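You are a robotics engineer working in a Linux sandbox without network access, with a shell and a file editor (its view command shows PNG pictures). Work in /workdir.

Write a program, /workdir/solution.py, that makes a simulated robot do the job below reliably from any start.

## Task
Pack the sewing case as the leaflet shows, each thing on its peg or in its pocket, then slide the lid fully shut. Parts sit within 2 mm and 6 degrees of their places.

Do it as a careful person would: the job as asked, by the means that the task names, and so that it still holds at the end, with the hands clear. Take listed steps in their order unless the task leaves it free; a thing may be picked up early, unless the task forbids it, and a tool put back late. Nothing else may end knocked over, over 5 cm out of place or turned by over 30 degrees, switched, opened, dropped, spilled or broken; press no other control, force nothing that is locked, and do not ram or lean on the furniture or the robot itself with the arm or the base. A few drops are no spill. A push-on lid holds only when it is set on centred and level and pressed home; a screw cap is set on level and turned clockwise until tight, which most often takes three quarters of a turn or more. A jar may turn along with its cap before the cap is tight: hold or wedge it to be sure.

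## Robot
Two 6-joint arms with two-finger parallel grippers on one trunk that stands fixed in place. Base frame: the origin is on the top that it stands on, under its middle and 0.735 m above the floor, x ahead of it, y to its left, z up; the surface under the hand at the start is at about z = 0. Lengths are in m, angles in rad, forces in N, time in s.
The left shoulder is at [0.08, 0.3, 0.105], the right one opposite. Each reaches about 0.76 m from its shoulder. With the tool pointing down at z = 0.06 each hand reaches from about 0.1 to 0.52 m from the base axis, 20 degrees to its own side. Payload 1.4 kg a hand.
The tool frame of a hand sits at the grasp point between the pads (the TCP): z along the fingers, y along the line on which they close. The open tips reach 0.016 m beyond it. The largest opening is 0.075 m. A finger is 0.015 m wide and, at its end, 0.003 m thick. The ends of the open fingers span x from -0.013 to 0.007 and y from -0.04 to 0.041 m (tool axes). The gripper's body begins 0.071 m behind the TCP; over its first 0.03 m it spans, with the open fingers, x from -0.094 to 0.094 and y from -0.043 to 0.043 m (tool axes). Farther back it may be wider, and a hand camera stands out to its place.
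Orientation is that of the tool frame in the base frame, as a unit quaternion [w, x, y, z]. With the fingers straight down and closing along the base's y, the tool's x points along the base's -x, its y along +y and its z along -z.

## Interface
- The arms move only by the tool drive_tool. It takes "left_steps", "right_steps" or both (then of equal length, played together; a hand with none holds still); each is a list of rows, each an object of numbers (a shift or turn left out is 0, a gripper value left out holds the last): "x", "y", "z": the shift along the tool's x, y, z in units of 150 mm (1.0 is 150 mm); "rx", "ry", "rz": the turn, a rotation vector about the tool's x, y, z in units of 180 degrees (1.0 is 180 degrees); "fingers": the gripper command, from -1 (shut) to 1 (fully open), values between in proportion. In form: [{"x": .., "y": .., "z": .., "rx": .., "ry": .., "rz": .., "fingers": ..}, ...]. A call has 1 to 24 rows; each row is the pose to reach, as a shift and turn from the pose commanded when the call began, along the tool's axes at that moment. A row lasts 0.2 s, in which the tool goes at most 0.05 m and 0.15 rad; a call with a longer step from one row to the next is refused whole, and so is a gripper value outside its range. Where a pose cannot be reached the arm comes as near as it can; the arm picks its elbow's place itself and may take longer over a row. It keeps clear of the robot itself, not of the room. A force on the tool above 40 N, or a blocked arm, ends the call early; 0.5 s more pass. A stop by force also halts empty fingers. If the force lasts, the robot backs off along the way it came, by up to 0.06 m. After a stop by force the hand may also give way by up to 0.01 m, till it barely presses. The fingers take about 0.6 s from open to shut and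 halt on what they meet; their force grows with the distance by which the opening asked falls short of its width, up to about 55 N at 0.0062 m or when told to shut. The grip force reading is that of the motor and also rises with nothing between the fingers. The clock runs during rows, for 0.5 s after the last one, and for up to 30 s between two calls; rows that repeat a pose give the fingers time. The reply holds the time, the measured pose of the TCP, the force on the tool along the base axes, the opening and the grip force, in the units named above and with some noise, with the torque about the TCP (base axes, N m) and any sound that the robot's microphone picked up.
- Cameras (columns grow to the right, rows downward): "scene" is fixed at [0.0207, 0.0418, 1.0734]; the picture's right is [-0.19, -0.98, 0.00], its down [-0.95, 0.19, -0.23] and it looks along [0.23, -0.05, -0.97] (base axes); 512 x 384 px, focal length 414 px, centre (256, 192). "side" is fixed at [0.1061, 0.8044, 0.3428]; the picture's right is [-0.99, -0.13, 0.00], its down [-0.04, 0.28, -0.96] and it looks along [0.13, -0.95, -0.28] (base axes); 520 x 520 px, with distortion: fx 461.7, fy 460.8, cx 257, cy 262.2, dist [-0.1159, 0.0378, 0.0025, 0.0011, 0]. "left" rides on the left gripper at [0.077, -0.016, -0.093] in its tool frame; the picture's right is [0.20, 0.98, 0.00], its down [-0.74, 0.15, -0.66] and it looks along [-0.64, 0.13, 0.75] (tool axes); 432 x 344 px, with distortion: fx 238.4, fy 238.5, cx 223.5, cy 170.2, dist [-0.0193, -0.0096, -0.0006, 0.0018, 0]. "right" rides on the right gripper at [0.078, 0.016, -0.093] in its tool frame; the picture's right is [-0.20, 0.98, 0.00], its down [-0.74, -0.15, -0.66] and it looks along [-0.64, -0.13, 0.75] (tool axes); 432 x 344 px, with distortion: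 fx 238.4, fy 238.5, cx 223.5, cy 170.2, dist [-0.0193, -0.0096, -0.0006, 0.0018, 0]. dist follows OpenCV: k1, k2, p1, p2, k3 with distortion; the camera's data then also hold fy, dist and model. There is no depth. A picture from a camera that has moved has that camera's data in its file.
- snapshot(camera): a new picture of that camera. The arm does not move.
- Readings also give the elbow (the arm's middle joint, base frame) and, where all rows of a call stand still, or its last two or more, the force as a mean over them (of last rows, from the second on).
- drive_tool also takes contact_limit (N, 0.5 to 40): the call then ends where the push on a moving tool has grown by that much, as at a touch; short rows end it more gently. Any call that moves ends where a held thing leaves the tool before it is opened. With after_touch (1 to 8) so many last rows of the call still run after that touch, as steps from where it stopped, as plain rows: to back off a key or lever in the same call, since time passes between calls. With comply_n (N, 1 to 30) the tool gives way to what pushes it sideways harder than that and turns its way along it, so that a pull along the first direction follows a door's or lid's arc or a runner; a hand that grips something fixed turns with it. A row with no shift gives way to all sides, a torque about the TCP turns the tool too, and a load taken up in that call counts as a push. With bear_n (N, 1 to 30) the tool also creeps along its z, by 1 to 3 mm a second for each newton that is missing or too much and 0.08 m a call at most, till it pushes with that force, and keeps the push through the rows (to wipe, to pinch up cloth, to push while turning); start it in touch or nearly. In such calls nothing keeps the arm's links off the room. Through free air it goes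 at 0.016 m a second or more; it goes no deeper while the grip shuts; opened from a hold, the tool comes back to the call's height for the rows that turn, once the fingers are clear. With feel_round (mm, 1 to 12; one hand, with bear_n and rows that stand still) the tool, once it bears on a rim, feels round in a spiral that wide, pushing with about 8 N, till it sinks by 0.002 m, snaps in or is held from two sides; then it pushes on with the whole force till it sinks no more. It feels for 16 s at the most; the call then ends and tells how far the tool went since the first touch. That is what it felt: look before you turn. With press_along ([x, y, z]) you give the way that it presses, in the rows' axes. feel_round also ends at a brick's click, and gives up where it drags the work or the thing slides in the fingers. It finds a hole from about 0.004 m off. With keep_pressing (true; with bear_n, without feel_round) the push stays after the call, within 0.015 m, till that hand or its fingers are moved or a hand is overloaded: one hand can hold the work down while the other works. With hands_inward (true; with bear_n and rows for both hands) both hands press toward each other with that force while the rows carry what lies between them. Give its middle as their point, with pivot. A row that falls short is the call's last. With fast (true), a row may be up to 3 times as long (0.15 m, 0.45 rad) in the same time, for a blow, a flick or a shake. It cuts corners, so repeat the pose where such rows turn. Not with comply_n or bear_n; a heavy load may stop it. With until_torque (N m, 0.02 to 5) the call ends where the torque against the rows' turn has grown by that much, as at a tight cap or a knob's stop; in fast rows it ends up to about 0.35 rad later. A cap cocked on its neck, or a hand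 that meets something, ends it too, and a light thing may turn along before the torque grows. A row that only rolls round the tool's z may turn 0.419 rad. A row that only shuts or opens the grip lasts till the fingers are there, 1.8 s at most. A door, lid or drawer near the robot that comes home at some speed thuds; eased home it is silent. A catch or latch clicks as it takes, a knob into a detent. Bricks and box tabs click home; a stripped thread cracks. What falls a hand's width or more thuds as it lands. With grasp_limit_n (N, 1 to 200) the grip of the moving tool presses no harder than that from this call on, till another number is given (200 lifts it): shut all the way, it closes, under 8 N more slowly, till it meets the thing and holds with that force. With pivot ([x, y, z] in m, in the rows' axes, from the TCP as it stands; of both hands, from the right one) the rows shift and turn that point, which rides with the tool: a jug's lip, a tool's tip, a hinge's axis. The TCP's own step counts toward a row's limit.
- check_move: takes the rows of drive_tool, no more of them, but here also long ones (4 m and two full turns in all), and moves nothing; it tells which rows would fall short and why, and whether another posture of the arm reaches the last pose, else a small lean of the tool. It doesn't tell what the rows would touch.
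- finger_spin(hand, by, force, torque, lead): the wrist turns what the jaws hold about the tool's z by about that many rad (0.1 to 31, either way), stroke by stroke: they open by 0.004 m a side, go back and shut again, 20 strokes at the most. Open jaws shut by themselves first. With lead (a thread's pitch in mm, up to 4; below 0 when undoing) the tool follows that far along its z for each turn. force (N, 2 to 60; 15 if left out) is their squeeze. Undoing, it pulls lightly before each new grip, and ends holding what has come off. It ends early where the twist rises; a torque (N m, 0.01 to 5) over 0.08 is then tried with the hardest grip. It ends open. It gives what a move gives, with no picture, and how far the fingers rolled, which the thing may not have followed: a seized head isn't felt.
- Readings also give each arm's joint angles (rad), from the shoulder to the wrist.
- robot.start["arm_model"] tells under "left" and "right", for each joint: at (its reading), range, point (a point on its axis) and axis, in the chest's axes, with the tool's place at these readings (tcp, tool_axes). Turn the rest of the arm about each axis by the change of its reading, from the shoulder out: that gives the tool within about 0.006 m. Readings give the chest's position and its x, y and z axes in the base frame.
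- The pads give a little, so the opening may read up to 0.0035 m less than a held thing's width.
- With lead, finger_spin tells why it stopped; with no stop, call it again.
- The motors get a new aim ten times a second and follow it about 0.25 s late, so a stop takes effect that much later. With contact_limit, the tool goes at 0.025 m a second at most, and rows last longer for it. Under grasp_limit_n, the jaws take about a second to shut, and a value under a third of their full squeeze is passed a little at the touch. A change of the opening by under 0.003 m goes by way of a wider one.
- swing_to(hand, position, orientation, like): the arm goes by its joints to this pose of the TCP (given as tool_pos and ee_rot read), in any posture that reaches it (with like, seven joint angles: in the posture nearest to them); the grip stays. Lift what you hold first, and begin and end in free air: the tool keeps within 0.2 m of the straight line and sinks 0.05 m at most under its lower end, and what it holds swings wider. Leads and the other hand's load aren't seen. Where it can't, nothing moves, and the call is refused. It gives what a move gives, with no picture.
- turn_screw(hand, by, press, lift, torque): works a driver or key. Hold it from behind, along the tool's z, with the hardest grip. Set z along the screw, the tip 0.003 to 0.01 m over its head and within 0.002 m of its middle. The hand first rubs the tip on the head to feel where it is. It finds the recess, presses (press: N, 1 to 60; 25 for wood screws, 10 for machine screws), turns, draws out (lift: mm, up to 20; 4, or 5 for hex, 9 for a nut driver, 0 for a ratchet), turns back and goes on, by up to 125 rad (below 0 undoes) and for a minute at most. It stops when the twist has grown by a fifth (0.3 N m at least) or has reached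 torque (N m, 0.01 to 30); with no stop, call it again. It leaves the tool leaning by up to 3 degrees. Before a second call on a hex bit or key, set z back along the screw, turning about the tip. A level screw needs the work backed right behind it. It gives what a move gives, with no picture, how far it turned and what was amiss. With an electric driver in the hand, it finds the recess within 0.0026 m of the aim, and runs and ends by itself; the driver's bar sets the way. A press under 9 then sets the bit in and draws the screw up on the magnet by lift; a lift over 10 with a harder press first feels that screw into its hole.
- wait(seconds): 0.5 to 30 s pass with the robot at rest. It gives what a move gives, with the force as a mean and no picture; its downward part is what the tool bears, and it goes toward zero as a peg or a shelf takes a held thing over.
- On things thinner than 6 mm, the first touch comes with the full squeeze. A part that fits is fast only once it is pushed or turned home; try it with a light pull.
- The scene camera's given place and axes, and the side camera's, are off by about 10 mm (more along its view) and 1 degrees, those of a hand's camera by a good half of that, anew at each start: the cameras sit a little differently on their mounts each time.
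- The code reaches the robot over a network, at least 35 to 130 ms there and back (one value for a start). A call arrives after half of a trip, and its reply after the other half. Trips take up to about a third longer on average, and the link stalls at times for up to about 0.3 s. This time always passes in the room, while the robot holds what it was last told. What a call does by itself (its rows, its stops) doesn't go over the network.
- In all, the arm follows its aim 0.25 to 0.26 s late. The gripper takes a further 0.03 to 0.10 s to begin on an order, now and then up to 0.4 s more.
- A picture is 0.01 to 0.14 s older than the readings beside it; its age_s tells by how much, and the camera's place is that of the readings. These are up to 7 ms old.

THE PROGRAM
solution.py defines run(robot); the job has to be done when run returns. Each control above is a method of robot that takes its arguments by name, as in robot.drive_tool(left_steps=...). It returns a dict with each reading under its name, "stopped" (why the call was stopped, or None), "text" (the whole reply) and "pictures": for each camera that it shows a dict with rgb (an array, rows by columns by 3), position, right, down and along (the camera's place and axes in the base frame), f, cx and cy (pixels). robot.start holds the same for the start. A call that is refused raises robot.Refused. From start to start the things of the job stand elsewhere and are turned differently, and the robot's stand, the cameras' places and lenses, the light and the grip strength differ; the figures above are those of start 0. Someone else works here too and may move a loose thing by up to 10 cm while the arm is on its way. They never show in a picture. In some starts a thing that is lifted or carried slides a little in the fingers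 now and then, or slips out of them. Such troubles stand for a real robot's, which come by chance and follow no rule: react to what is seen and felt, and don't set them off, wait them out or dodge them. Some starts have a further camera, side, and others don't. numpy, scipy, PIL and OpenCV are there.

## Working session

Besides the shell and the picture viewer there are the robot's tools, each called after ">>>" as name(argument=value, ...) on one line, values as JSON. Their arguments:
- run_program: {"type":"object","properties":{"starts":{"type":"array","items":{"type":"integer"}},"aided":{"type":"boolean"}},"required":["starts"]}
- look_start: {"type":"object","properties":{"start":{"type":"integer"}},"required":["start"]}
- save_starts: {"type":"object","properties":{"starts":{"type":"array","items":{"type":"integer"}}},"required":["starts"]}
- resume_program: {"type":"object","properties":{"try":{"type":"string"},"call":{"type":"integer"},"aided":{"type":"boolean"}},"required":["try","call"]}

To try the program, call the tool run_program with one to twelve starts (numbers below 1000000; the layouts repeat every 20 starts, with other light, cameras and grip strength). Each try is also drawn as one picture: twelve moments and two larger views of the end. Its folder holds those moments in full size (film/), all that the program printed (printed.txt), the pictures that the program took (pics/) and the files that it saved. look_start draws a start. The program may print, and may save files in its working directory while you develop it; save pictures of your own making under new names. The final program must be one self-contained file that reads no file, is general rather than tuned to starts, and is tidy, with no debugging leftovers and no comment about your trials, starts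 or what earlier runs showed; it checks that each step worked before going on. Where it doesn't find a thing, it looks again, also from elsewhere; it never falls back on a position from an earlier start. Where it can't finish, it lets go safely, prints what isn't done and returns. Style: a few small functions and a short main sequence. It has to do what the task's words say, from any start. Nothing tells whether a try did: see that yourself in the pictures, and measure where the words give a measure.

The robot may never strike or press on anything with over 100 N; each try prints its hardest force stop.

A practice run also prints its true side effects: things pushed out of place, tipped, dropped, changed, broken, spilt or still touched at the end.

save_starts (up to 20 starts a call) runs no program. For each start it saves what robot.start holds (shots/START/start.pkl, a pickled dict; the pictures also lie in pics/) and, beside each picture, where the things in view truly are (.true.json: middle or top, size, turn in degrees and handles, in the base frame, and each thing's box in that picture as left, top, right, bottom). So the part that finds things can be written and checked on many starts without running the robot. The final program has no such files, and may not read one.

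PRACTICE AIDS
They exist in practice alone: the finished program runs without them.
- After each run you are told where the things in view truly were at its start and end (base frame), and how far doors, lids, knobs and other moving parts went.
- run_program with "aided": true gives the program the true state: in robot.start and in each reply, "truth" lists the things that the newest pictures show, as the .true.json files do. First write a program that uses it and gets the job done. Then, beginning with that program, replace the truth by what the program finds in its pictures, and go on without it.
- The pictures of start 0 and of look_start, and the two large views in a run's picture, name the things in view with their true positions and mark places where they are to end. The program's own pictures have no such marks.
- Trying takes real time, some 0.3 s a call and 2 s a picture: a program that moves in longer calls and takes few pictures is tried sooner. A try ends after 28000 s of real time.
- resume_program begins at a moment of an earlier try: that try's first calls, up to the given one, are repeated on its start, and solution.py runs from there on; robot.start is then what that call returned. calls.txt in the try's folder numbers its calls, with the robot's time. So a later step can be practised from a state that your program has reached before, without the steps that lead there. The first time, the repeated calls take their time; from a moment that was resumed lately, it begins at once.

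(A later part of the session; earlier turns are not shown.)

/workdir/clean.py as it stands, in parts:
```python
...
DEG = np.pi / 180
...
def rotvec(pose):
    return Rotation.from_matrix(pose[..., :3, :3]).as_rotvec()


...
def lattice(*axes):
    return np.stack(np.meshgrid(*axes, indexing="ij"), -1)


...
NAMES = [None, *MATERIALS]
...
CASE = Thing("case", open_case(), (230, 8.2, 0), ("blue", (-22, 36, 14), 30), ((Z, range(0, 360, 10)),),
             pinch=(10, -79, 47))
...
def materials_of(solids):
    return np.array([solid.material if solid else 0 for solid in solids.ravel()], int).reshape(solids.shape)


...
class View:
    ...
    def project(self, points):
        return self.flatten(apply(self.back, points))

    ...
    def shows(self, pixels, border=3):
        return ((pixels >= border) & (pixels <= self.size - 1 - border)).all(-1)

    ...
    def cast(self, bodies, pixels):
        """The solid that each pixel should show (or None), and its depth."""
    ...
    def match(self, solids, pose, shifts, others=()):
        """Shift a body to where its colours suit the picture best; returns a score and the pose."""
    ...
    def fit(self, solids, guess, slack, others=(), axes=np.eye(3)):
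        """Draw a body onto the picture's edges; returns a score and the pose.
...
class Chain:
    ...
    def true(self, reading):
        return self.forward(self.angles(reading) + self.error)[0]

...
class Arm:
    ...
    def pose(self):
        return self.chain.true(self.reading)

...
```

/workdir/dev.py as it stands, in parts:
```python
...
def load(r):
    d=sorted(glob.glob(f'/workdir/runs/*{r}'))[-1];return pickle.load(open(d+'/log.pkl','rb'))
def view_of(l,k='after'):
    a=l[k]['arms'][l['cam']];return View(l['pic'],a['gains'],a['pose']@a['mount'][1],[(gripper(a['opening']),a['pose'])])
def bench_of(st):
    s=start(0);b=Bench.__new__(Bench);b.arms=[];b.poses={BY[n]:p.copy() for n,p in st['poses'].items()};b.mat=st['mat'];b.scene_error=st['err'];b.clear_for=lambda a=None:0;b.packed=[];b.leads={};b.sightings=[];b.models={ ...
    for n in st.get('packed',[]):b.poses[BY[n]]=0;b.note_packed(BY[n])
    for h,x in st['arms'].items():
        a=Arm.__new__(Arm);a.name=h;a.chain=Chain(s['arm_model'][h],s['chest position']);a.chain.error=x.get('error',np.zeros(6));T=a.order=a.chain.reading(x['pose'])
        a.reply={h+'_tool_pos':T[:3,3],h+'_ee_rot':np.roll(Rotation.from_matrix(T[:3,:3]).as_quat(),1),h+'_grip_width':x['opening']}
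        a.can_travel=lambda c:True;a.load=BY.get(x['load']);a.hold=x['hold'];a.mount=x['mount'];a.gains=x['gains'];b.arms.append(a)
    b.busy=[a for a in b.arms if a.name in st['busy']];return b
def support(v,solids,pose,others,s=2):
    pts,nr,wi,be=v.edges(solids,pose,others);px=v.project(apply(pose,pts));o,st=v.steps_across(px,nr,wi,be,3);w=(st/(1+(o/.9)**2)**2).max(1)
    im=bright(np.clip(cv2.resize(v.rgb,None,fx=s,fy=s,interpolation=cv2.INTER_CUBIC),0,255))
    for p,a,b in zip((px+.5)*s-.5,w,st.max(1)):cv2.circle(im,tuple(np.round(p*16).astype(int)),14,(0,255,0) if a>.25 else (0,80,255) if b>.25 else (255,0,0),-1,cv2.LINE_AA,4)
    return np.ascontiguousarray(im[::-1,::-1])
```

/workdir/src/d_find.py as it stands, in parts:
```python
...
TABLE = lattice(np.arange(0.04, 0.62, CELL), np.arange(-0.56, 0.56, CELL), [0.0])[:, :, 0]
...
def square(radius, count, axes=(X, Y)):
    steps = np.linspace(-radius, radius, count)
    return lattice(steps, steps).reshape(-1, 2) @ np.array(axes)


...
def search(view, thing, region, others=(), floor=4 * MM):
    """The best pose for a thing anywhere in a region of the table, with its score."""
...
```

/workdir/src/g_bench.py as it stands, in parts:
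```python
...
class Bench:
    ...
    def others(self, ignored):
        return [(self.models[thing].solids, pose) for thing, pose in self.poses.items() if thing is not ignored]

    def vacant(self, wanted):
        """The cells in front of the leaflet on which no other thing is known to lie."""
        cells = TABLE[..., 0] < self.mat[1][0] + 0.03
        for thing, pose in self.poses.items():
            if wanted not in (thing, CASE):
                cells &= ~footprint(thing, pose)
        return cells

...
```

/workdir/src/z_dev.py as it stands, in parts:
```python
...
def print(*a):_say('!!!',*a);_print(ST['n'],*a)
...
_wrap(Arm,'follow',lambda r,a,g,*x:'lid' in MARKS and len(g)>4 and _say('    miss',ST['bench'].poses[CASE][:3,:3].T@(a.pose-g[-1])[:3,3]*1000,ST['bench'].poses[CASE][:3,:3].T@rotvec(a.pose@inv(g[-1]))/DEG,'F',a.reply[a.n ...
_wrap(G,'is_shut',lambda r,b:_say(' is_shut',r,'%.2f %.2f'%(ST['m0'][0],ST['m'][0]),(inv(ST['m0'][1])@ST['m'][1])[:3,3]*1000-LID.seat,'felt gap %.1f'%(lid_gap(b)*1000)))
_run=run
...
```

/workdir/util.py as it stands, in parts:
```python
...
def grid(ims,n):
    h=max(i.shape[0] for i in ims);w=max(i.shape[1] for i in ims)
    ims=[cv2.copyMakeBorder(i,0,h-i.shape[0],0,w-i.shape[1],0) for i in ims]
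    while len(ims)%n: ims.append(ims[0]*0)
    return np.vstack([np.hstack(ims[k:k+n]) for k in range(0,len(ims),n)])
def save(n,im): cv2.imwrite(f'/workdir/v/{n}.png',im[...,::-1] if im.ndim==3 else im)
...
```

View /workdir/v/a.png

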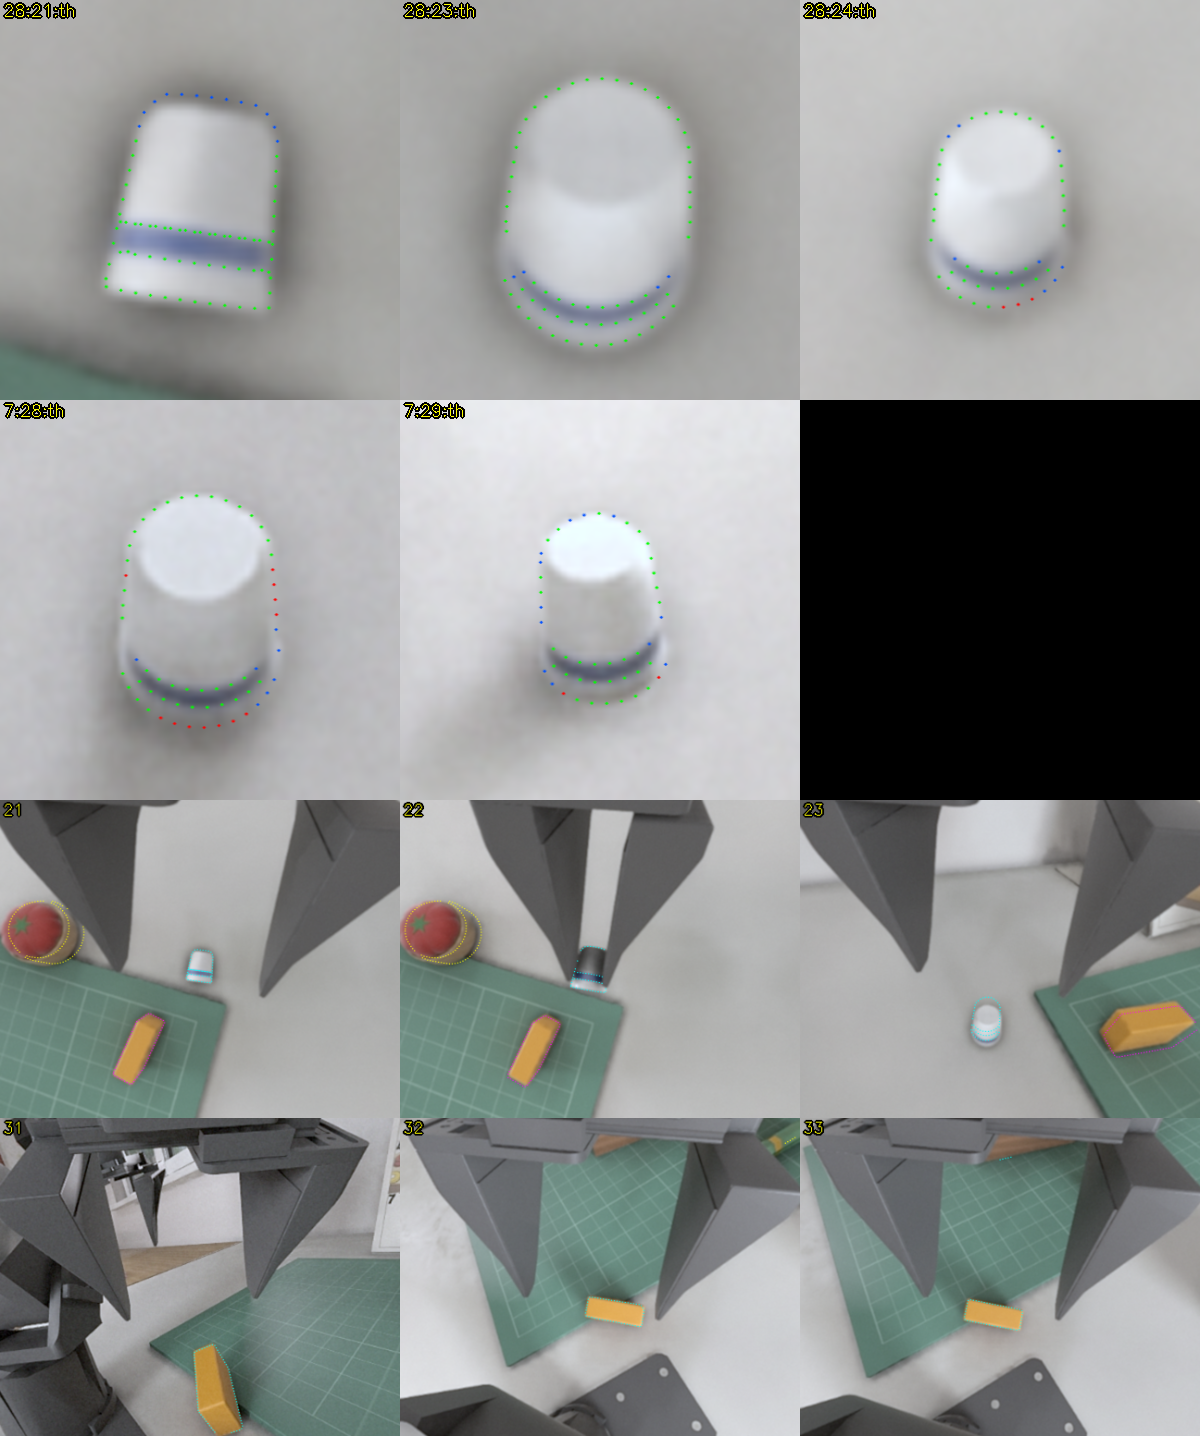

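```bash
cd /workdir && export OMP_NUM_THREADS=1; cat > t.py <<'E'
from dev import *
np.set_printoptions(precision=2,suppress=True,linewidth=200)
t=BY['thimble']
for r,idx in (('022_start28',[21,23,24]),('022_start7',[28,29]),('021_start8',[17])):
  L=load(r)['log']
  for i in idx:
    l=L[i];v=view_of(l);b=bench_of(l['after']);s,p=search(v,t,(norm(TABLE-v.pose[:3,3],axis=-1)<.33)&b.vacant(t),b.others(t))
    u=v.project(p[:3,3]).round();px=u+lattice(np.arange(-35,36),np.arange(-35,36)).reshape(-1,2);px=px[v.shows(px)]
    m=materials_of(v.cast([(t.solids,p)],px)[0]);c=v.code[px[:,1].astype(int),px[:,0].astype(int)]
    print(r,i,*[(n,np.percentile(c[m==NAMES.index(n)],[20,80],axis=0).T.ravel()) for n in ('blue','china',None)],sep='\n   ')
L=load('022_start39')['log']
for i,l in enumerate(L):
    if l['cam']=='scene' or l['before']['arms'][l['cam']]['load']!='lid':continue
    b=bench_of(l['after']);v=view_of(l);k,rd,s=l['before']['sightings'][-1];ref=b.arms[k].chain.true(rd)@s
    sh,T=v.fit(b.models[CASE].solids,ref,(10,10,2,.5,.5,1),b.others(CASE));s2,T2=v.fit(b.models[CASE].solids,ref,(10,10,5,3,3,5),b.others(CASE))
    print(i,'%.2f %.2f'%(sh,v.match(b.models[CASE].solids,T,square(0,1),b.others(CASE))[0]),(T-ref)[:3,3]*1000,'%.2f %.2f'%(s2,v.match(b.models[CASE].solids,T2,square(0,1),b.others(CASE))[0]),(T2-ref)[:3,3]*1000,rotvec(inv(ref)@T2)/DEG)
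    im=[support(v,b.models[CASE].solids,x,b.others(CASE),3)[300:900,:600] for x in (T,T2)]
save('a',grid(im,2))
E
python3 t.py | sed 's/array//'
```

```text
022_start28
   21
   ('blue', ([ 4.6 ,  4.92, -0.1 , -0.05,  0.17,  0.31]))
   ('china', ([ 5.  ,  5.29, -0.01, -0.  ,  0.01,  0.03]))
   (None, ([ 4.63,  5.01, -0.  ,  0.01, -0.03, -0.02]))
022_start28
   23
   ('blue', ([ 4.72,  4.87, -0.05, -0.01,  0.06,  0.18]))
   ('china', ([ 5.09,  5.28, -0.02, -0.01,  0.02,  0.04]))
   (None, ([ 4.87,  4.99, -0.  ,  0.01, -0.02, -0.01]))
022_start28
   24
   ('blue', ([ 4.64,  4.96, -0.04, -0.01,  0.05,  0.15]))
   ('china', ([ 5.11,  5.39, -0.02, -0.01,  0.02,  0.03]))
   (None, ([ 5.1 ,  5.2 , -0.  ,  0.  , -0.01, -0.  ]))
022_start7
   28
   ('blue', ([ 4.28,  4.72, -0.03, -0.  ,  0.05,  0.16]))
   ('china', ([ 4.94,  5.37, -0.03, -0.  ,  0.01,  0.05]))
   (None, ([ 5.07,  5.19, -0.  ,  0.01,  0.01,  0.02]))
022_start7
   29
   ('blue', ([ 4.4 ,  4.75, -0.04, -0.01,  0.08,  0.15]))
   ('china', ([ 5.01,  5.51, -0.05,  0.  ,  0.  ,  0.06]))
   (None, ([ 5.25,  5.4 , -0.  ,  0.  ,  0.01,  0.02]))
021_start8
   17
   ('blue', ([ 4.51,  5.05, -0.1 , -0.04,  0.13,  0.28]))
   ('china', ([ 4.82,  5.29, -0.02,  0.  ,  0.  ,  0.04]))
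   (None, ([ 4.77,  5.22, -0.02, -0.  , -0.01,  0.02]))
41 0.26 0.38 [-2.38  4.23 -7.69] 0.38 0.37 [-2.74  2.3  -6.97] [-2.08 -0.58 -0.63]
45 0.29 0.34 [ 0.27  5.15 -6.37] 0.38 0.34 [-0.36  2.63 -5.27] [-2.06 -0.57 -0.13]
49 0.28 0.37 [ 0.2   4.85 -6.64] 0.37 0.36 [-0.6   2.04 -5.28] [-2.35 -0.77 -0.33]
53 0.29 0.37 [ 0.55  8.25 -6.14] 0.39 0.35 [-0.62  2.05 -4.31] [-2.54 -0.42 -0.18]
63 0.26 0.31 [-0.74 -2.41 -5.94] 0.37 0.38 [-0.38  1.98 -4.68] [-2.52 -0.68 -0.29]
67 0.27 0.39 [ 0.79  6.32 -6.15] 0.38 0.39 [-0.35  1.75 -4.45] [-2.5  -0.45 -0.1 ]
71 0.29 0.38 [ 0.84  6.65 -6.54] 0.39 0.36 [ 0.29  2.31 -4.99] [-2.44 -0.46 -0.1 ]
75 0.30 0.41 [ 2.4   7.56 -5.4 ] 0.37 0.41 [ 2.14  7.69 -5.69] [ 0.42  0.25 -2.24]
```

View /workdir/v/a.png

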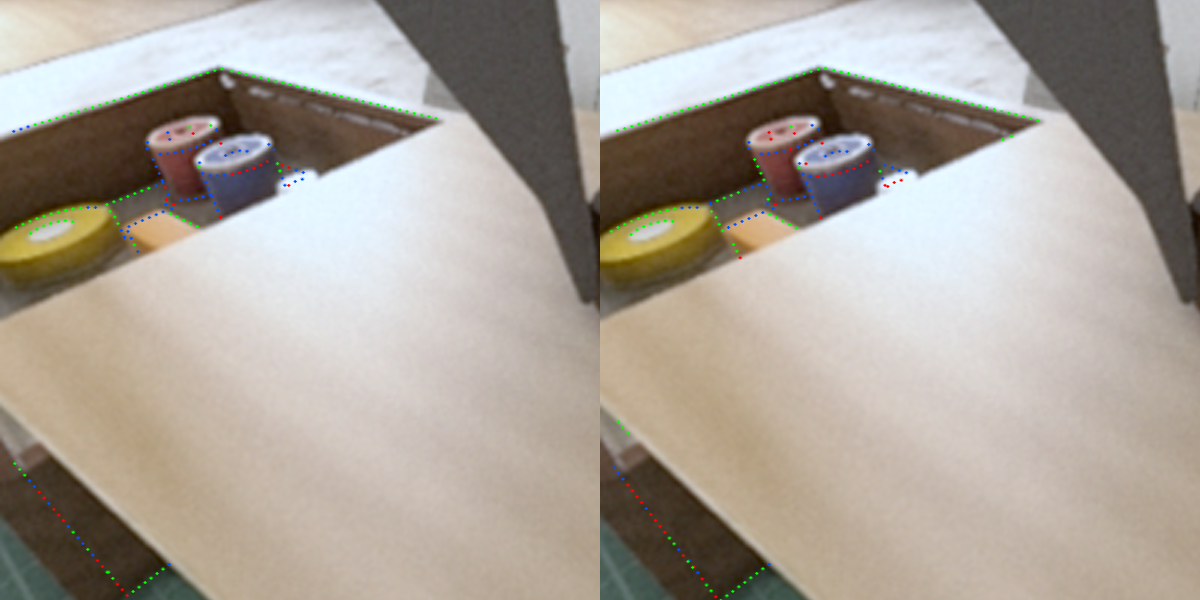

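```bash
cd /workdir && ls && wc -l src/*.py && ls runs | tail -20
```

```text
ba.py
ba_c.py
ba_f.py
ba_i.py
bm.pkl
bm.py
case.pkl
clean.py
dev.py
ed.py
fing.pkl
items.pkl
lb.py
lidlog.sh
lint.py
mk.sh
o1
o2
old
pb.py
pics
plan_test.py
prof
res.py
resume_part.py
runs
shots
show.py
solution.py
sp.py
src
start0
t.py
t2.py
util.py
v
x1.py
   98 src/a_geo.py
  150 src/b_models.py
  212 src/c_fit.py
  124 src/d_find.py
  208 src/e_arm.py
   92 src/f_plan.py
  221 src/g_bench.py
  238 src/h_job.py
  210 src/i_lid.py
   67 src/k0.py
   76 src/z_dev.py
 1696 total
012_start2
013_start10
013_start20
014_start20
015_start20
016_start20
017_start20
018_start20
019_start20
020_start20
021_start10
021_start19
021_start8
021_start9
022_start14
022_start17
022_start28
022_start39
022_start5
022_start7
```

```bash
cd /workdir && cat src/a_*.py src/b_*.py
```

```text
"""Pack the sewing case in the leaflet's order and slide its lid shut.

The scene camera only says roughly where things are.  All fine work goes by the hand cameras:
models of the fingers, the case and the parts are fitted to the edges in their pictures, so a
held part is measured against its place in one and the same picture.
"""
from dataclasses import dataclass, replace
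from itertools import product
from operator import itemgetter

import cv2
import numpy as np
from numpy.linalg import inv, norm
from scipy.optimize import least_squares
from scipy.spatial import ConvexHull
from scipy.spatial.distance import cdist
from scipy.spatial.transform import Rotation

MM = 0.001
DEG = np.pi / 180
X, Y, Z = np.eye(3)
first = itemgetter(0)


class Trouble(Exception):
    """A step did not work."""


class Lost(Exception):
    """The job cannot go on."""


# ---------------------------------------------------------------- poses

def mm(*values):
    return np.array(values) * MM


def rot(vector):
    return cv2.Rodrigues(np.asarray(vector, float))[0]


def rotvec(pose):
    return Rotation.from_matrix(pose[..., :3, :3]).as_rotvec()


def frame(position=(0, 0, 0), axes=np.eye(3)):
    pose = np.eye(4)
    pose[:3, :3], pose[:3, 3] = axes, position
    return pose


def turn(vector):
    return frame(axes=rot(vector))


def raised(pose, height):
    return frame(Z * height) @ pose


def apply(pose, points):
    return points @ pose[:3, :3].T + pose[:3, 3]


def unit(vectors):
    return vectors / (norm(vectors, axis=-1, keepdims=True) + 1e-12)


def between(a, b):
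    """The shortest turn that takes direction a to direction b, as a rotation vector."""
    axis = np.cross(a, b)
    return unit(axis) * np.arctan2(norm(axis), a @ b)


def tilt(pose):
    return norm(between(pose[:3, 2], Z))


def apart(a, b):
    """The distance between two poses as seen from above."""
    return norm(a[..., :2, 3] - b[..., :2, 3], axis=-1)


def blend(a, b, share):
    step = inv(a) @ b
    return a @ frame(step[:3, 3] * share, rot(rotvec(step) * share))


def heading(vector):
    return np.arctan2(vector[..., 1], vector[..., 0])


def wrap(angle, period=2 * np.pi):
    return (angle + period / 2) % period - period / 2


def lattice(*axes):
    return np.stack(np.meshgrid(*axes, indexing="ij"), -1)


# ---------------------------------------------------------------- what things look like

# Palest and fullest colour as log(red / green) and log(blue / green), the tolerance on these,
# and the range of log brightness.
MATERIALS = {
    "finger": ((0, 0), (0.01, -0.01), 0.07, (2.5, 4.5)),
    "china": ((-0.03, 0.04), (0, -0.02), 0.07, (4.6, 6.0)),
    "mat": ((-0.20, -0.09), (-0.42, -0.13), 0.06, (3.3, 5.0)),
    "green": ((-0.24, -0.22), (-0.45, -0.36), 0.07, (3.4, 5.0)),
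    "blue": ((-0.12, 0.28), (-0.38, 0.62), 0.14, (3.2, 5.0)),
    "red": ((0.48, 0), (1.25, -0.12), 0.13, (3.0, 5.0)),
    "yellow": ((0.08, -0.45), (0.22, -1.35), 0.09, (3.7, 5.6)),
    "gold": ((0.08, -0.50), (0.36, -1.25), 0.16, (3.3, 5.5)),
    "wax": ((0.31, -0.52), (0.48, -1.15), 0.09, (3.6, 5.2)),
    "pine": ((0.11, -0.13), (0.24, -0.31), 0.08, (3.9, 5.5)),
    "lid": ((0.15, -0.22), (0.21, -0.29), 0.05, (4.35, 5.3)),
    "felt": ((0.06, -0.12), (0.11, -0.19), 0.05, (3.5, 5.2)),
    "walnut": ((0.23, -0.17), (0.40, -0.38), 0.06, (3.0, 4.8)),
    "hollow": ((0.17, -0.12), (0.34, -0.34), 0.09, (2.0, 4.1)),
}
NAMES = [None, *MATERIALS]


class Solid:
    """A convex piece of one material, its corners given in mm.  Untraced ones only hide others."""

    def __init__(self, material, corners, traced=True):
        hull = ConvexHull(np.asarray(corners, float) * MM)
        self.material, self.corners, self.traced = NAMES.index(material), hull.points, traced
        self.planes = np.unique(hull.equations.round(6), axis=0).astype(np.float32)


def block(material, xs, ys, zs, traced=True):
    return Solid(material, list(product(xs, ys, zs)), traced)


def lathe(material, profile, at=(0, 0)):
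    """A turned piece about z; the profile lists (radius, height)."""
    ring = 1.003 * np.exp(2j * np.pi * np.arange(32) / 32)
    return Solid(material, [(at[0] + r * p.real, at[1] + r * p.imag, z) for r, z in profile for p in ring])


def octagon(material, profile):
    """An eight-sided piece along x; the profile lists (half width, x)."""
    ring = np.exp(2j * np.pi * (np.arange(8) + 0.5) / 8) / np.cos(np.pi / 8)
    return Solid(material, [(x, r * p.real, r * p.imag) for r, x in profile for p in ring])


def bevelled(material, half, bevel):
    return Solid(material, [signs * (np.array(half) - bevel + bevel * axis)
                            for signs in product((1, -1), repeat=3) for axis in np.eye(3)])


def reel(colour):
    return [lathe("pine", [(14.5, -15), (15, -14.5), (15, -11.5)]), lathe(colour, [(14.55, -11.5), (14.55, 12.6)]),
            lathe("pine", [(15, 12.6), (15, 14.5), (14.5, 15)]), lathe(colour, [(11.95, 14), (11.95, 15.1)]),
            lathe("pine", [(5, 14), (5, 15.12)])]


def open_case():
    solids = [block("felt", (-107, 107), (-74.8, 74.8), (13.79, 13.8)),
              lathe("hollow", [(26.35, 13.8), (26.35, 13.82)], (62, 22)),
              lathe("hollow", [(22.35, 13.8), (22.35, 13.82)], (-64, -28)),
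              block("hollow", (-22.4, 22.4), (-14.35, 2.35), (13.8, 13.82)),
              block("hollow", (-6.5, 78.5), (-54.35, -37.65), (13.8, 13.82)),
              lathe("pine", [(7.3, 13.8), (6.25, 26.6), (4.2, 30)], (20, 40)),
              block("walnut", (-115, -107.02), (-83, 83), (0, 58)),
              block("walnut", (107.02, 115), (-83, 83), (0, 46.8))]
    for colour, at in (("red", (-72, 36)), ("blue", (-22, 36))):
        solids += [lathe(colour, [(17.25, 13.8), (17.25, 14.3)], at),
                   lathe("pine", [(3.1, 14), (3.1, 32), (2, 34)], at)]
    for side in (1, -1):
        solids += [block("walnut", (-115, 115), (side * 74.82, side * 83), (0, 46.8)),
                   block("walnut", (-115, 115), (side * 79, side * 83), (46.8, 52.6)),
                   block("walnut", (-115, 85), (side * 74.82, side * 83), (52.6, 58))]
    return solids


# A finger's cross sections in the tool frame: z, the span in x, and in y outward from the pad.
FINGER = np.array([(14.4, -5, 7.15, 0, 2.9), (-11.7, -27.7, 6.9, 0.85, 7.8), (-50, -63.3, 7.05, 3.57, 23.6)])


def gripper(opening):
    pad = opening / MM / 2
    solids = [block("finger", (-60, 8), (pad - 38, pad + 20), (-60, -90), False),
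              block("finger", (-80, 7), (-48, 48), (-68, -100), False)]
    for side in (1, -1):
        tip, middle, root = ([(x, side * (pad + y), z) for x in (x0, x1) for y in (y0, y1)]
                             for z, x0, x1, y0, y1 in FINGER)
        solids += [Solid("finger", tip + middle), Solid("finger", middle + root),
                   block("finger", (-60, 7.5), (side * (pad + 3), side * (pad + 24)), (-49, -68), False)]
    return solids


@dataclass(eq=False)
class Thing:
    """Lengths are in mm.  The origin is a part's middle, the lid's knob, or the case's foot."""
    name: str
    solids: list
    size: tuple             # of the piece that the fingers take
    mark: tuple             # the material looked for first, where it is on the thing, and how wide
    rests: tuple            # ways to lie: the axis that points up, and the headings to try, in degrees
    is_round: bool = False
    seat: tuple = None      # where its origin belongs in the case
    stroke: float = 8       # how far it goes down between meeting its peg or pocket and sitting
    faintness: float = 1    # its scores are multiplied by this
    pinch: tuple = (0, 0, 0)    # where the fingers take it

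    @property
    def half(self):
        return mm(*self.size) / 2

    @property
    def corners(self):
        return np.vstack([solid.corners for solid in self.solids])


STANDING = (Z, [0])
TOPPLED = (Y, range(0, 360, 30))
HALF_TURN = range(0, 180, 15)
CASE = Thing("case", open_case(), (230, 8.2, 0), ("blue", (-22, 36, 14), 30), ((Z, range(0, 360, 10)),),
             pinch=(10, -79, 47))
LID = Thing("lid", [block("lid", (-111, 111), (-78.6, 78.6), (-15, -10.1)),
                    lathe("walnut", [(10.2, -10.1), (10.2, 8.5), (8.7, 10.1)])],
            (20, 20, 30), ("lid", (0, 0, -10), 150), ((Z, HALF_TURN),), True, (4, 0, 61.8),
            pinch=(0, 0, 1), faintness=0.8)
PARTS = [
    Thing("red reel", reel("red"), (30, 30, 30), ("red", (0, 0, 0), 28), (STANDING, TOPPLED),
          True, (-72, 36, 29.3), stroke=20, pinch=(0, 0, 6)),
    Thing("blue reel", reel("blue"), (30, 30, 30), ("blue", (0, 0, 0), 28), (STANDING, TOPPLED),
          True, (-22, 36, 29.3), stroke=20, pinch=(0, 0, 6)),
    Thing("thimble", [lathe("china", [(10.1, -12), (9.75, -7.6)]), lathe("blue", [(9.78, -7.6), (9.5, -4)]),
                      lathe("china", [(9.52, -4), (8.4, 9.3), (6.4, 12)])],
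          (20, 20, 24), ("blue", (0, 0, -6), 10), (STANDING, TOPPLED),
          True, (20, 40, 25.8), stroke=16, pinch=(0, 0, 3)),
    Thing("tape", [lathe("yellow", [(20.7, -11), (22, -9.7), (22, 9.3), (20.7, 10.6)]),
                   lathe("china", [(7.95, 10), (7.95, 11.1)])],
          (44, 44, 22), ("yellow", (0, 0, 0), 40), (STANDING, TOPPLED), True, (-64, -28, 17), pinch=(0, 0, 6)),
    Thing("pincushion", [lathe("pine", [(25.5, -16.5), (26, -16), (26, 1), (25.3, 1.65)]),
                         lathe("red", [(23.3, 1.65), (23.6, 5.65), (20.6, 10.65), (11, 16)])],
          (52, 52, 33), ("red", (0, 0, 10), 42), (STANDING, TOPPLED), True, (62, 22, 22.5)),
    Thing("wax", [bevelled("wax", (22, 8, 14), 1.2)], (44, 16, 28), ("wax", (0, 0, 0), 24),
          ((Z, HALF_TURN), (Y, HALF_TURN), (X, HALF_TURN)), False, (0, -6, 20), pinch=(0, 0, 5)),
    Thing("needle case", [octagon("gold", [(7.93, -3.1), (7.93, 3.1)])]
          + [octagon("green", [(7.9, end * 3.1), (7.9, end * 41.2), (7.1, end * 42)]) for end in (1, -1)],
          (84, 16, 16), ("gold", (0, 0, 4), 8), ((Z, range(0, 180, 10)),), False, (36, -46, 16),
          stroke=6, pinch=(0, 0, 5.5), faintness=1.25),
]
```

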